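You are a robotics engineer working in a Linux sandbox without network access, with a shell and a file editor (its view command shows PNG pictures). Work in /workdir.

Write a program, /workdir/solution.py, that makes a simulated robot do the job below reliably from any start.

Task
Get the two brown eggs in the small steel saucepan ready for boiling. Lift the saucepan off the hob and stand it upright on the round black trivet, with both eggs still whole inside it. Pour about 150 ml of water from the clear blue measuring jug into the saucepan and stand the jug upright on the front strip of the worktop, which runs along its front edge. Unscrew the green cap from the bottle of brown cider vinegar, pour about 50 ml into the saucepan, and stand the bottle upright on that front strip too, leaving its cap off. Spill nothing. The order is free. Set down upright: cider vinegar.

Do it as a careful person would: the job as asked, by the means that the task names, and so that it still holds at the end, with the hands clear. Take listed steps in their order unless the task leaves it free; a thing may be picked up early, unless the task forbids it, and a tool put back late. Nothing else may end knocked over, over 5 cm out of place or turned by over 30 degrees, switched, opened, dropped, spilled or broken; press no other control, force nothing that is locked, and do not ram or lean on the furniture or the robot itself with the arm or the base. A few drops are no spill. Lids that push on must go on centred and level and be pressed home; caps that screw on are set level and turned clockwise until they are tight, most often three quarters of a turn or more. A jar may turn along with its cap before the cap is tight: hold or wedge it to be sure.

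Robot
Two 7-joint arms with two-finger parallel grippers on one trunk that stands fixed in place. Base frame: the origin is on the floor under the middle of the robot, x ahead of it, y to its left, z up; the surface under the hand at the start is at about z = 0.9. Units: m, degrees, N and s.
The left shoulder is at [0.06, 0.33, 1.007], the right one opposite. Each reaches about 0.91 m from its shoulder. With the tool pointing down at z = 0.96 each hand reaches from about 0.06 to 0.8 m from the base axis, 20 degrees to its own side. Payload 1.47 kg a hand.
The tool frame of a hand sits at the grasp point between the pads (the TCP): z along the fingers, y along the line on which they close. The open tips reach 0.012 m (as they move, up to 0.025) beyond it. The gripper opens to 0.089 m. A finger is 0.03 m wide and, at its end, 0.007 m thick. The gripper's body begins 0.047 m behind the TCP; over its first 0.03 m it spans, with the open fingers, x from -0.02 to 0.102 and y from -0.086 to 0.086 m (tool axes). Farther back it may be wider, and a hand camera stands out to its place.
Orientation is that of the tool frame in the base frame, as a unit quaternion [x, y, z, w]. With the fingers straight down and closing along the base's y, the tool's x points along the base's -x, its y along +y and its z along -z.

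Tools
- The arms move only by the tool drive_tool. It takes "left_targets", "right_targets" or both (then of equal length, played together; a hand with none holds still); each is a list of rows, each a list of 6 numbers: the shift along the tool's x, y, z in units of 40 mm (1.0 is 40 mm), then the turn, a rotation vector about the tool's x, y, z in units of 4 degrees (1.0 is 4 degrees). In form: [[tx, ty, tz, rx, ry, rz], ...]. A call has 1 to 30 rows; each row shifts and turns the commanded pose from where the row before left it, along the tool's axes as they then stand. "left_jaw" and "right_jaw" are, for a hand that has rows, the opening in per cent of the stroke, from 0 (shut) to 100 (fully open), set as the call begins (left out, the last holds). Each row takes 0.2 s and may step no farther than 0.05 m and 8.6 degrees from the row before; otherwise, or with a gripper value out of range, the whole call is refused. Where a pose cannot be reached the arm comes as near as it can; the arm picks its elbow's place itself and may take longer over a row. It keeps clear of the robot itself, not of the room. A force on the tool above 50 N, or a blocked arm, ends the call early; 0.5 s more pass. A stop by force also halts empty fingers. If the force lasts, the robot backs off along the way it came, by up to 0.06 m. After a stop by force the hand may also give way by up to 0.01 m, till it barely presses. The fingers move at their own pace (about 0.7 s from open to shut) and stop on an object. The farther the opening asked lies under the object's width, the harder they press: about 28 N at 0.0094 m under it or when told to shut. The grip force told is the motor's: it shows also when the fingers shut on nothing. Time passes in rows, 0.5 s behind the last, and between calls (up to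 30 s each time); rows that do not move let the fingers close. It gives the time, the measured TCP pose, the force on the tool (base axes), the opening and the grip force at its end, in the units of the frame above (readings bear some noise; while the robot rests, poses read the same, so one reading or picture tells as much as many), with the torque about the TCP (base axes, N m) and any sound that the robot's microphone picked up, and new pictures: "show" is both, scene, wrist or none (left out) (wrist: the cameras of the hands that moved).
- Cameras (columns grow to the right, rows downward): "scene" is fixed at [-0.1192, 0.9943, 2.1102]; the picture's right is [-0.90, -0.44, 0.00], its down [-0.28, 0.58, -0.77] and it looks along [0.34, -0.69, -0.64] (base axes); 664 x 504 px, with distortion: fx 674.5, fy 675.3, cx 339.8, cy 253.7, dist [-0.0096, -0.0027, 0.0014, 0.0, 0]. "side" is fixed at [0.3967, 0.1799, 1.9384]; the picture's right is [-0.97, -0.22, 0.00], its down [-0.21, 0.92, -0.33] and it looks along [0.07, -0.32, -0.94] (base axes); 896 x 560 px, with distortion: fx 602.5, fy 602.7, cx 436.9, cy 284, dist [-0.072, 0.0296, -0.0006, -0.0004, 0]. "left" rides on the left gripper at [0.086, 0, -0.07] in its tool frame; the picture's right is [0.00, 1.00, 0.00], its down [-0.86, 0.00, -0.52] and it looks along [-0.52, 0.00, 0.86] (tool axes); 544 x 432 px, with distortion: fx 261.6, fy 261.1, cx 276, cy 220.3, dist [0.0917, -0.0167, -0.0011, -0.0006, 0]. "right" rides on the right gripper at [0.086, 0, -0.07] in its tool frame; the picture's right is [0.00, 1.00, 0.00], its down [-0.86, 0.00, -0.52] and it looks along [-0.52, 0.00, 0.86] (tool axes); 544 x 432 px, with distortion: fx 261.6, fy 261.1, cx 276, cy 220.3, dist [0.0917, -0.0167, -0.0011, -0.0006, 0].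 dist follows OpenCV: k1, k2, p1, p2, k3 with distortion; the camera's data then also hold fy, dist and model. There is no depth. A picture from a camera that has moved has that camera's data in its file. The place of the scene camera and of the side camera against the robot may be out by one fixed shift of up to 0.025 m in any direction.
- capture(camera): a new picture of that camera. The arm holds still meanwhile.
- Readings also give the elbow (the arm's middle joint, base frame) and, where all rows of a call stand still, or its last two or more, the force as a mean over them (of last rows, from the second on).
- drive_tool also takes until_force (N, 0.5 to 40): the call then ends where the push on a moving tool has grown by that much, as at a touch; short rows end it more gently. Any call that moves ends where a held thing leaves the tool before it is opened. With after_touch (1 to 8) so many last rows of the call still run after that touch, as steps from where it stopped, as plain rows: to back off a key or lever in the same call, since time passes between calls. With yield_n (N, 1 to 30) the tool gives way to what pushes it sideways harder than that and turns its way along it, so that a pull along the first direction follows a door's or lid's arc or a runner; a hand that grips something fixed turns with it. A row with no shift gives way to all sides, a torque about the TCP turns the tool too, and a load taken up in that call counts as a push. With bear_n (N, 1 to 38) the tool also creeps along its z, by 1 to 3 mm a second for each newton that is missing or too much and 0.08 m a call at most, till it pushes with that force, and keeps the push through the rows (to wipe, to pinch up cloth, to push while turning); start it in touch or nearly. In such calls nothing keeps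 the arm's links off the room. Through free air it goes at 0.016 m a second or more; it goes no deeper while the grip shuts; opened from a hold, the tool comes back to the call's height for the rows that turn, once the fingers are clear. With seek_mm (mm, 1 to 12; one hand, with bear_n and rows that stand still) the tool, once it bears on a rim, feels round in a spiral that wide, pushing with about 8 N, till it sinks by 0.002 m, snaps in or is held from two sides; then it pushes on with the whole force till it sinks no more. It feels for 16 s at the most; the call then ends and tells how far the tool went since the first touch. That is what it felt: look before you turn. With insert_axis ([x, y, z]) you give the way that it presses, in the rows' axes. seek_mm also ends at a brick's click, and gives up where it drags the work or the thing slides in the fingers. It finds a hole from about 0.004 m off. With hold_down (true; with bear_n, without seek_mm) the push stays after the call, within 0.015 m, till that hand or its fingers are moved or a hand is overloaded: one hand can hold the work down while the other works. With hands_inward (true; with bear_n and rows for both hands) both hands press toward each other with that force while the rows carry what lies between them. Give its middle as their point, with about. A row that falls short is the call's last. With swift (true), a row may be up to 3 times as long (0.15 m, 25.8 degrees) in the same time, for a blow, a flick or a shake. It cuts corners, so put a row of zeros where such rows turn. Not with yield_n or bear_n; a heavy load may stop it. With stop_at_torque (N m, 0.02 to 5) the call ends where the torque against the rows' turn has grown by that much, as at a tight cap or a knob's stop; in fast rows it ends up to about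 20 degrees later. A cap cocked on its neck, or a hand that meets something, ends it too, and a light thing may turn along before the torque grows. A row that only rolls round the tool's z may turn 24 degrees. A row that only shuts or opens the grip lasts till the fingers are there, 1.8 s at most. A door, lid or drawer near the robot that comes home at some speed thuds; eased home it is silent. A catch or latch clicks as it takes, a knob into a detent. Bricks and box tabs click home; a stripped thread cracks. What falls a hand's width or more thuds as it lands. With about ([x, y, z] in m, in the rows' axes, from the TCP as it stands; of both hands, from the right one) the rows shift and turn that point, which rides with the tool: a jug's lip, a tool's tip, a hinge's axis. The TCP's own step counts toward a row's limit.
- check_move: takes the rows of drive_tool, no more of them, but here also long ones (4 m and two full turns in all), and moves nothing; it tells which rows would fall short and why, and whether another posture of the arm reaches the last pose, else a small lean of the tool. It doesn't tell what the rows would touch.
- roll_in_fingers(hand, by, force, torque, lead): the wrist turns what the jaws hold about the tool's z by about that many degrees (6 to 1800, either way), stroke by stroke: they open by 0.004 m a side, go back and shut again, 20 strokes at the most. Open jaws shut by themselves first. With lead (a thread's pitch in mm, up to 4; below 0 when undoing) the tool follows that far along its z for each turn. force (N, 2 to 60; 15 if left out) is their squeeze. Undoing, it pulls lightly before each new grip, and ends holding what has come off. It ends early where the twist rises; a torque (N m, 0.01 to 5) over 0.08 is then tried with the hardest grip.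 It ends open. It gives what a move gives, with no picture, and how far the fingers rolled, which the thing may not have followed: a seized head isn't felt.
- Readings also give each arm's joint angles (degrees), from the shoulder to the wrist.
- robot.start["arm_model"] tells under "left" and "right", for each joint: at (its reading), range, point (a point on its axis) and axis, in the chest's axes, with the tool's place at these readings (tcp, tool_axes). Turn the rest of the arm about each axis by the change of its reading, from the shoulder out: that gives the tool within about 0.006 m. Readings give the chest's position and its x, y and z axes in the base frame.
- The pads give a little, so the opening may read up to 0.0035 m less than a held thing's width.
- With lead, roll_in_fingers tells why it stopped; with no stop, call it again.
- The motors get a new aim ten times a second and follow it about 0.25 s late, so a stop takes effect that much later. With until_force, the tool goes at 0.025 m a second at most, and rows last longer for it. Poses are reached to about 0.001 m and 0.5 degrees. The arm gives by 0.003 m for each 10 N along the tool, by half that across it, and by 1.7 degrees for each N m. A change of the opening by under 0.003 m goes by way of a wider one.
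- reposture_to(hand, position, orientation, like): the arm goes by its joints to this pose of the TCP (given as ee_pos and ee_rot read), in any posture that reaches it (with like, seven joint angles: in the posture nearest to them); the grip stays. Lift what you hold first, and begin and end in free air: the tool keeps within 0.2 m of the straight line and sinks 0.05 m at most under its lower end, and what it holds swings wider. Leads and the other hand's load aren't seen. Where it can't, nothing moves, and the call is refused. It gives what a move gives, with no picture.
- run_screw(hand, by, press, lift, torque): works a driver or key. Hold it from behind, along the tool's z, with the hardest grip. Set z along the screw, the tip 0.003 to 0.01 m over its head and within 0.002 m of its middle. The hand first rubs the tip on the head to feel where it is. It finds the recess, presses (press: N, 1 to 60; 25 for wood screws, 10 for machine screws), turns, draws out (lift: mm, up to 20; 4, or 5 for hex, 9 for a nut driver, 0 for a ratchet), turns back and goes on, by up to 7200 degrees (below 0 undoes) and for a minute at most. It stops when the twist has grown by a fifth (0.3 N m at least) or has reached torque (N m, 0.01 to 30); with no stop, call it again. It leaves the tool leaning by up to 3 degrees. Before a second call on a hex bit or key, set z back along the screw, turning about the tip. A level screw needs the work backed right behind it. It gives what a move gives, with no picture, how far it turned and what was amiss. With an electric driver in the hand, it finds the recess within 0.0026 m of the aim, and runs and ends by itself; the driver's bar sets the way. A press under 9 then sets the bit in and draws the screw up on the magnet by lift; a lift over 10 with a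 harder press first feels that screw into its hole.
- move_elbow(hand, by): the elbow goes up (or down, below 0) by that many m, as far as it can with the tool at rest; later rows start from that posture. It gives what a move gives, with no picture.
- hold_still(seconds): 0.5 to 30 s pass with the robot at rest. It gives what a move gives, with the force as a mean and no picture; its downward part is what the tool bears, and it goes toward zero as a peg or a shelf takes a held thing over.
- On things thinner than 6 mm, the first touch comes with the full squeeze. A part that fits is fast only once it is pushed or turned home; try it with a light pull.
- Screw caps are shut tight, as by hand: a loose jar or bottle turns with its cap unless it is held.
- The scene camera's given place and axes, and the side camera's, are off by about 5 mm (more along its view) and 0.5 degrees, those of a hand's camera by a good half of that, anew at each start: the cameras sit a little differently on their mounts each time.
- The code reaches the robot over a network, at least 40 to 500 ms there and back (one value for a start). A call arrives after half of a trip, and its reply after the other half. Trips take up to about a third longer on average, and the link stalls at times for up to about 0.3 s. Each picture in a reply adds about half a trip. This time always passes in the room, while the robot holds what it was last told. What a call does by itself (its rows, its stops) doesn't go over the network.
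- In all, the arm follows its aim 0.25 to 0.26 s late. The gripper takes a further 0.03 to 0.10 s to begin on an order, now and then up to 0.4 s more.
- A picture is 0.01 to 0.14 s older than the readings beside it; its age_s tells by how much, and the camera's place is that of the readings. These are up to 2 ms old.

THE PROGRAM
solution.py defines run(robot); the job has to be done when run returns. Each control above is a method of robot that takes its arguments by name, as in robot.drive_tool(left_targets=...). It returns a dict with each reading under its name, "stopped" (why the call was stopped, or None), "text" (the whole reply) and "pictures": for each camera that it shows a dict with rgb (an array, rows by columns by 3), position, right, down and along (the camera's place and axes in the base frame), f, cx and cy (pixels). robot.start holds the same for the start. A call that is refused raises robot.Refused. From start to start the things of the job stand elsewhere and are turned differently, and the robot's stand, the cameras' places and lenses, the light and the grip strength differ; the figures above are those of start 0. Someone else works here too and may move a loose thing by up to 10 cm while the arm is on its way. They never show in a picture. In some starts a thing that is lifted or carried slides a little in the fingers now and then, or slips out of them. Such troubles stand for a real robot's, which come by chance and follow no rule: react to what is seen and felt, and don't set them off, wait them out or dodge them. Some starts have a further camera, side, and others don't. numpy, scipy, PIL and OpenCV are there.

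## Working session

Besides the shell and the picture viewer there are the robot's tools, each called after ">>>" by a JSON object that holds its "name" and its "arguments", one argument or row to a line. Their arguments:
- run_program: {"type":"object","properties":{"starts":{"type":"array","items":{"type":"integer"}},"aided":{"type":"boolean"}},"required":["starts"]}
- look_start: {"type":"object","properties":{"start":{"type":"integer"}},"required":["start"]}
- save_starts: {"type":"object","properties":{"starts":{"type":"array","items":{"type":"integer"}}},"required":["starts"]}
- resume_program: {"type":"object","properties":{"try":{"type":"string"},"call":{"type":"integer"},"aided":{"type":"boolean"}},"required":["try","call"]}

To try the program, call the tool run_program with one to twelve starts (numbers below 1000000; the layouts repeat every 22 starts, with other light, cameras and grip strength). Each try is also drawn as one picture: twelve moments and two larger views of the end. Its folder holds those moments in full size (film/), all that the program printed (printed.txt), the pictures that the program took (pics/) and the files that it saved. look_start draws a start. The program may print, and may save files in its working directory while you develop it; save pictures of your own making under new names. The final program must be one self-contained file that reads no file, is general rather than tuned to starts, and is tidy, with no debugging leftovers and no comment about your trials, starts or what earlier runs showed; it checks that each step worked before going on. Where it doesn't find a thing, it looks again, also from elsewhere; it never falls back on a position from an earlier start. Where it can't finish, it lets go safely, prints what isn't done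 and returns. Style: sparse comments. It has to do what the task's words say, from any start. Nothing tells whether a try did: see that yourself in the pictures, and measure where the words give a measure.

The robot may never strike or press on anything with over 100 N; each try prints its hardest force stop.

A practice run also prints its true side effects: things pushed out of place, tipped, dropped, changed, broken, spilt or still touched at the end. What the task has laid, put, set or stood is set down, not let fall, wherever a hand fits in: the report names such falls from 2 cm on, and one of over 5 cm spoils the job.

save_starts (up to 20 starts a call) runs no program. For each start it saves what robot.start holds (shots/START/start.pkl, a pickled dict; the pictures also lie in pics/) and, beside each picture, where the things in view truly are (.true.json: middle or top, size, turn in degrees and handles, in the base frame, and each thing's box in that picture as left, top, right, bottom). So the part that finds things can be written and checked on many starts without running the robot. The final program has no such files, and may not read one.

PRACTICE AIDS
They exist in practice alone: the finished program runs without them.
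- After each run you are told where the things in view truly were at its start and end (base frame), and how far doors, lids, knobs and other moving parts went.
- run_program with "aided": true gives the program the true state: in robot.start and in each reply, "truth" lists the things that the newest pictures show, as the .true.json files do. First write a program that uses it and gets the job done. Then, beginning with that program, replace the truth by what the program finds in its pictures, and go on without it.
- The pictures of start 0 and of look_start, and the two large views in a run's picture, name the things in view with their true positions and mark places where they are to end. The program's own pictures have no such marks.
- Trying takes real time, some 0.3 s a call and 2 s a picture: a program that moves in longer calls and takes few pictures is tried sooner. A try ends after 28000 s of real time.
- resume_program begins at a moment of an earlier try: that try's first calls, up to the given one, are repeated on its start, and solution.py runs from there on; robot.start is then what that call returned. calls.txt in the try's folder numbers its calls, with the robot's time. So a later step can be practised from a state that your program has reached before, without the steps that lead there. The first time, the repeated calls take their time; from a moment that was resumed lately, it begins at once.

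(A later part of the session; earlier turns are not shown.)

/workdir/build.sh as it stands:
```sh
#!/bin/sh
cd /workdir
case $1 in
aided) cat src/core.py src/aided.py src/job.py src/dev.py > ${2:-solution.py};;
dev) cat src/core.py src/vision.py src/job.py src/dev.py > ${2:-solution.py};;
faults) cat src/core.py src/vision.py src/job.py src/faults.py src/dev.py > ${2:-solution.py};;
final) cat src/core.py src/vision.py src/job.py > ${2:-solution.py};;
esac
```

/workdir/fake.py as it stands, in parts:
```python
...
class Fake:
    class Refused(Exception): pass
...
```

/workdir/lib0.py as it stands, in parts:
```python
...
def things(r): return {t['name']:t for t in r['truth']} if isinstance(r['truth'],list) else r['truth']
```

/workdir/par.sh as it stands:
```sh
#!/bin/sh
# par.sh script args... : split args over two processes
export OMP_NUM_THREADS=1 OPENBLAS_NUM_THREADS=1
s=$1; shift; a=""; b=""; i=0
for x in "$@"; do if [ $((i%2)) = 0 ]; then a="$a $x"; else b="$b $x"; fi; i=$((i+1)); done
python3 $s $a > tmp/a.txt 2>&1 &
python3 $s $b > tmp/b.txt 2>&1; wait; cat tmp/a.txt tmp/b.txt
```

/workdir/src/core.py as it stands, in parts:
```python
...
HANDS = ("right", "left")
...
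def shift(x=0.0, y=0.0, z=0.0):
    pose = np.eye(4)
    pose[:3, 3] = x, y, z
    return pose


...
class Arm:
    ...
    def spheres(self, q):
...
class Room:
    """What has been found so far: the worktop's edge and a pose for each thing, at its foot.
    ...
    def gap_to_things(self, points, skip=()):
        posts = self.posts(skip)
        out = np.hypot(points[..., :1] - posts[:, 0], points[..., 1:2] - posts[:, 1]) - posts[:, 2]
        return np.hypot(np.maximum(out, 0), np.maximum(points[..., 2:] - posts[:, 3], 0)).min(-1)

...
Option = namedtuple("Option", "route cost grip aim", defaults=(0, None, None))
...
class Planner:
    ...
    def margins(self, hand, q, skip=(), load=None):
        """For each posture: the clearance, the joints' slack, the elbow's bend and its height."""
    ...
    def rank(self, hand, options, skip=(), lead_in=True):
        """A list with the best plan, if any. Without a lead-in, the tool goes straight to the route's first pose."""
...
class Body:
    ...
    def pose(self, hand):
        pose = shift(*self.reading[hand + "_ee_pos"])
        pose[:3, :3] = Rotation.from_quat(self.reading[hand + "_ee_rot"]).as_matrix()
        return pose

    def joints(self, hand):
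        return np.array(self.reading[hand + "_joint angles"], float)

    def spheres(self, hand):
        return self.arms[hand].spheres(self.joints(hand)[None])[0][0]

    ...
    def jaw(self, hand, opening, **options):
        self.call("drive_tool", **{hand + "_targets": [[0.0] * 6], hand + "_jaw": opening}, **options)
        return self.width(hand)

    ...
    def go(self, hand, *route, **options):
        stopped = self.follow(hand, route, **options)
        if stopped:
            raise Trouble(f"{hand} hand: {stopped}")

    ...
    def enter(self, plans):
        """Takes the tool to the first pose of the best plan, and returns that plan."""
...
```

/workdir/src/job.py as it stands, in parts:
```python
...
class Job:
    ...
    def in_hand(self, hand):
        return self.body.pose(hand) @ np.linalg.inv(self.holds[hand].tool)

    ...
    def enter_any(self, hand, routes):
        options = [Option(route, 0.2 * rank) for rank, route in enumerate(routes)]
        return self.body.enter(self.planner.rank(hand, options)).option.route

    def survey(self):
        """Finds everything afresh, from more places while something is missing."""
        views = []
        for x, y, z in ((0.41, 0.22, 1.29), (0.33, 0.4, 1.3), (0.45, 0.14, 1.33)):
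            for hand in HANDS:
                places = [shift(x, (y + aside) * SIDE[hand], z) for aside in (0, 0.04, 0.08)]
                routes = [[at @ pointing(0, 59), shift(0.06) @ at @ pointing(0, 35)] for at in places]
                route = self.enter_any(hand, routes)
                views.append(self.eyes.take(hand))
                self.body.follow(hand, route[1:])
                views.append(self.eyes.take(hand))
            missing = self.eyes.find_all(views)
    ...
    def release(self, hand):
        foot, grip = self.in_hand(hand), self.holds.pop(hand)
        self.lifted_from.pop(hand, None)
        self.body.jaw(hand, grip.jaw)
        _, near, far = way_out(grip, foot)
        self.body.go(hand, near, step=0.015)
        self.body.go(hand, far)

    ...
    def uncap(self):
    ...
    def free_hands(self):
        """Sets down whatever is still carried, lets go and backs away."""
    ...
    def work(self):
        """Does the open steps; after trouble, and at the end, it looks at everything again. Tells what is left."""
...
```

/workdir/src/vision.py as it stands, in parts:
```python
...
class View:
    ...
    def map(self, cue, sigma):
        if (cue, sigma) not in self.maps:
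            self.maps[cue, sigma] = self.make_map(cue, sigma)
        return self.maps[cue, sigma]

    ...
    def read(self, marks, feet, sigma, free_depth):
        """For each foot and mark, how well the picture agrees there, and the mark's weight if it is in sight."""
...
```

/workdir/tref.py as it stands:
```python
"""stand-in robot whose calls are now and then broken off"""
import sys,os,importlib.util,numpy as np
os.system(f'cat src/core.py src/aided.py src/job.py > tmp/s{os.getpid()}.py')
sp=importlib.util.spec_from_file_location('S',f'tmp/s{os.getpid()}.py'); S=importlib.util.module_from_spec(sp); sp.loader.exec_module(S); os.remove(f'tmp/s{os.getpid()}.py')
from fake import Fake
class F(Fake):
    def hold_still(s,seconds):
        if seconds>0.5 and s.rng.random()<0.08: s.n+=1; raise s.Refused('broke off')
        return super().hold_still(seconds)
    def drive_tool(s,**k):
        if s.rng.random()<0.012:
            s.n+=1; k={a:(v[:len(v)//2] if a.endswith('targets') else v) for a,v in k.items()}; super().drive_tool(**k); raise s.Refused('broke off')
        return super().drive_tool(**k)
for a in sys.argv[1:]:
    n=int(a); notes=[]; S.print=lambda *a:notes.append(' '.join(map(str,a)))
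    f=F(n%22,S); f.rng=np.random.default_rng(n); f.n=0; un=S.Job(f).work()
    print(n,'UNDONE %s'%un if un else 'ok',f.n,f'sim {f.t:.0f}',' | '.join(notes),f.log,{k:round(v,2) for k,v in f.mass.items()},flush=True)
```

```bash
cd /workdir; export OMP_NUM_THREADS=1 OPENBLAS_NUM_THREADS=1
cat > tmp/d6.py <<'EOF'
import sys,traceback; sys.path.insert(0,'/workdir'); sys.argv=sys.argv[:1]
exec(open('/workdir/tref.py').read())
np.set_printoptions(precision=3,suppress=True,linewidth=200)
n=6; f=F(n%22,S); f.rng=np.random.default_rng(n); f.n=0; job=S.Job(f)
try:
    job.survey(); job.uncap()
except S.Trouble: traceback.print_exc(limit=6)
print(job.holds.keys(), {k:v[:3,3] for k,v in job.room.things.items()})
for h in S.HANDS:
    print(h,job.body.pose(h)[:3,3],job.body.pose(h)[:3,2],job.body.joints(h),job.planner.margins(h,job.body.joints(h)[None]))
try: job.free_hands()
except S.Trouble: traceback.print_exc(limit=6)
for h in S.HANDS:
    print(h,job.body.pose(h)[:3,3],job.body.pose(h)[:3,2],job.body.joints(h),job.planner.margins(h,job.body.joints(h)[None]))
try: job.survey()
except S.Trouble: traceback.print_exc(limit=6)
for h in S.HANDS:
    print(h,job.body.pose(h)[:3,3],job.body.pose(h)[:3,2],job.body.joints(h),job.planner.margins(h,job.body.joints(h)[None]))
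EOF
python tmp/d6.py 2>&1 | cut -c1-220
```

```text
Traceback (most recent call last):
  File "/workdir/tmp/s6976.py", line 398, in call
  File "<string>", line 12, in drive_tool
fake.Fake.Refused: broke off

The above exception was the direct cause of the following exception:

Traceback (most recent call last):
  File "/workdir/tmp/d6.py", line 6, in <module>
    job.survey(); job.uncap()
                  ~~~~~~~~~^^
  File "/workdir/tmp/s6976.py", line 849, in uncap
  File "/workdir/tmp/s6976.py", line 455, in go
  File "/workdir/tmp/s6976.py", line 446, in follow
  File "/workdir/tmp/s6976.py", line 402, in call
S.Trouble: drive_tool: broke off
Traceback (most recent call last):
  File "/workdir/tmp/d6.py", line 15, in <module>
    try: job.survey()
         ~~~~~~~~~~^^
  File "/workdir/tmp/s6976.py", line 641, in survey
  File "/workdir/tmp/s6976.py", line 632, in enter_any
  File "/workdir/tmp/s6976.py", line 468, in enter
S.Trouble: no clear way for the arm
dict_keys(['right']) {'trivet': array([0.486, 0.044, 0.9  ]), 'pan': array([0.866, 0.064, 0.95 ]), 'jug': array([ 0.479, -0.158,  0.9  ]), 'bottle': array([0.475, 0.263, 0.9  ])}
right [0.475 0.263 0.99 ] [ 0.761  0.625 -0.174] [ 36.8  49.9  42.3  99.   33.7 -60.7 -48. ] [[-0.02  34.3   75.     0.186]]
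left [0.475 0.263 1.211] [ 0.  0. -1.] [-27.5  -5.5  33.4  81.1   3.1 103.5 -13.5] [[ 0.063 74.5   57.1    0.323]]
right [0.406 0.206 1.14 ] [ 0.761  0.625 -0.174] [ 27.5  20.9  54.8 113.1  56.2 -53.7 -55.3] [[ 0.056 41.3   89.1    0.29 ]]
left [0.475 0.263 1.211] [ 0.  0. -1.] [-27.5  -5.5  33.4  81.1   3.1 103.5 -13.5] [[ 0.056 74.5   57.1    0.323]]
right [0.406 0.206 1.14 ] [ 0.761  0.625 -0.174] [ 27.5  20.9  54.8 113.1  56.2 -53.7 -55.3] [[ 0.056 41.3   89.1    0.29 ]]
left [0.475 0.263 1.211] [ 0.  0. -1.] [-27.5  -5.5  33.4  81.1   3.1 103.5 -13.5] [[ 0.056 74.5   57.1    0.323]]
```

```bash
cd /workdir; export OMP_NUM_THREADS=1 OPENBLAS_NUM_THREADS=1
cat > tfork.py <<'EOF'
"""breaks off each motion call in a forked copy and checks that the program gets back to a finished survey"""
import sys,os,importlib.util,inspect,numpy as np
os.system(f'cat src/core.py src/aided.py src/job.py > tmp/s{os.getpid()}.py')
sp=importlib.util.spec_from_file_location('S',f'tmp/s{os.getpid()}.py'); S=importlib.util.module_from_spec(sp); sp.loader.exec_module(S); os.remove(f'tmp/s{os.getpid()}.py')
from fake import Fake
PART=float(os.environ.get('PART',.5))
class F(Fake):
    child=None; k=0; touch=(9,'')
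    def drive_tool(s,**k):
        s.k+=1
        if s.child is None:
            fr=[x for x in inspect.stack(0) if x.function not in('drive_tool','call','follow','go','work','<module>','<lambda>')]
            tag='<'.join(f'{x.function}' for x in fr); key=tuple((x.function,x.lineno) for x in fr),tuple(sorted(g.name for g in s.job.holds.values())),len(s.job.poured)
            if key not in s.seen and 'survey' not in tag:
                s.seen.add(key); pid=os.fork()
                if pid==0:
                    s.child=f'{s.k} {tag}'; notes.clear(); s.log.clear(); k={a:(v[:int(len(v)*PART)] if a.endswith('targets') else v) for a,v in k.items()}; super().drive_tool(**k); raise s.Refused('broke off')
                os.waitpid(pid,0)
            return super().drive_tool(**k)
        h=[a[:-8] for a in k if a.endswith('targets')][0]; fn=[x.function for x in inspect.stack(0)]
        if 'enter' not in fn: return super().drive_tool(**k)
        room=S.Room(); room.things={n:p for n,p in s.obj.items() if not(n=='cap' and s.capped)}
        gap=lambda:(room.gap_to_things(s.job.body.arms[h].spheres(s.q[h][None])[0][0])-S.ARM_RADII).min()
        g0=gap()
        for row in k[h+'_targets']:
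            r=super().drive_tool(**{**k,h+'_targets':[row]}); g=gap()
            if g<min(g0-.003,0): s.touch=min(s.touch,(round(g,3),f'{h} from {g0:.3f}'))
        return r
def done(f,un):
    bad=un or len([x for x in notes if 'Trying' in x])>1 or f.log or f.touch[0]<9
    print(('  !! ' if bad else '  ok ')+f.child,*((un,list(dict.fromkeys(notes[1:])),f.log[:2],f.touch) if bad else ()),flush=True); os._exit(0)
sv=S.Job.survey
def survey(self):
    sv(self)
    if f.child: done(f,'')
S.Job.survey=survey
for a in sys.argv[1:]:
    n=int(a); notes=[]; S.print=lambda *a:notes.append(' '.join(map(str,a))); print('layout',n,flush=True)
    f=F(n%22,S,seed=n); f.seen=set(); f.job=S.Job(f); un=f.job.work()
    if f.child: done(f,'STUCK')
EOF
time timeout 570 ./par.sh tfork.py 6 19 > /dev/null; grep -c '  ok' tmp/a.txt tmp/b.txt; grep -hv '  ok' tmp/a.txt tmp/b.txt | cut -c1-260
```

```text
tmp/a.txt:63
tmp/b.txt:65
layout 6
  !! 13 uncap STUCK ['Trying again: no clear way for the arm'] [] (9, '')
  !! 18 release<uncap STUCK ['Trying again: no clear way for the arm'] [] (9, '')
  !! 91 jaw<release<set_down<stand_on_strip<pour STUCK ['Trying again: no clear way for the arm'] [] (9, '')
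layout 19
  !! 36 jaw<release<set_down<move_pan STUCK ['Trying again: no clear way for the arm'] [] (9, '')
real	3m8.080s
user	6m6.355s
sys	0m4.008s
```

```bash
cd /workdir; export OMP_NUM_THREADS=1 OPENBLAS_NUM_THREADS=1
python - <<'EOF'
p='/workdir/src/job.py'; s=open(p).read()
old='''        options = [Option(route, 0.2 * rank) for rank, route in enumerate(routes)]
        return self.body.enter(self.planner.rank(hand, options)).option.route
'''
new='''        options = [Option(route, 0.2 * rank) for rank, route in enumerate(routes)]
        plans = self.planner.rank(hand, options)
        if not plans:
            self.draw_back()
            plans = self.planner.rank(hand, options)
        return self.body.enter(plans).option.route

    def draw_back(self):
        """Makes room: each empty hand backs off along its fingers, if that way is clear."""
        for hand in HANDS:
            back = self.body.pose(hand) @ shift(z=-0.08)
            if hand not in self.holds and self.planner.rank(hand, [Option([back])], lead_in=False):
                self.body.go(hand, back, step=0.015)
'''
assert old in s; s=s.replace(old,new)
old='''        foot, grip = self.in_hand(hand), self.holds.pop(hand)
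        self.lifted_from.pop(hand, None)
        self.body.jaw(hand, grip.jaw)
'''
new='''        foot, grip = self.in_hand(hand), self.holds[hand]
        self.lifted_from.pop(hand, None)
        self.body.jaw(hand, grip.jaw)
        del self.holds[hand]
'''
assert old in s; s=s.replace(old,new); open(p,'w').write(s)
EOF
time timeout 280 ./par.sh tfork.py 6 19 > /dev/null; grep -c '  ok' tmp/a.txt tmp/b.txt; grep -hv '  ok' tmp/a.txt tmp/b.txt | cut -c1-260
time PART=0 timeout 280 ./par.sh tfork.py 13 4 > /dev/null; grep -c '  ok' tmp/a.txt tmp/b.txt; grep -hv '  ok' tmp/a.txt tmp/b.txt | cut -c1-260
```

```text
tmp/a.txt:66
tmp/b.txt:66
layout 6
layout 19
tmp/a.txt:65
tmp/b.txt:78
layout 13
  !! 92 release<set_down<stand_on_strip<pour  [] [] (np.float64(-0.024), 'left from -0.021')
layout 4
real	3m42.005s
user	6m50.818s
sys	0m4.658s

real	4m11.435s
user	7m26.892s
sys	0m5.193s
```

```bash
cd /workdir; export OMP_NUM_THREADS=1 OPENBLAS_NUM_THREADS=1
time PART=0 timeout 270 ./par.sh tfork.py 0 9 > /dev/null; grep -c '  ok' tmp/a.txt tmp/b.txt; grep -hv '  ok' tmp/a.txt tmp/b.txt | cut -c1-260
time PART=0.7 timeout 290 ./par.sh tfork.py 14 5 > /dev/null; grep -c '  ok' tmp/a.txt tmp/b.txt; grep -hv '  ok' tmp/a.txt tmp/b.txt | cut -c1-260
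```

```text
tmp/a.txt:66
tmp/b.txt:65
layout 0
layout 9
  !! 92 release<set_down<stand_on_strip<pour  [] [] (np.float64(-0.024), 'left from -0.020')
tmp/a.txt:66
tmp/b.txt:66
layout 14
layout 5
real	3m28.300s
user	6m29.006s
sys	0m4.437s

real	3m12.414s
user	6m9.416s
sys	0m4.108s
```

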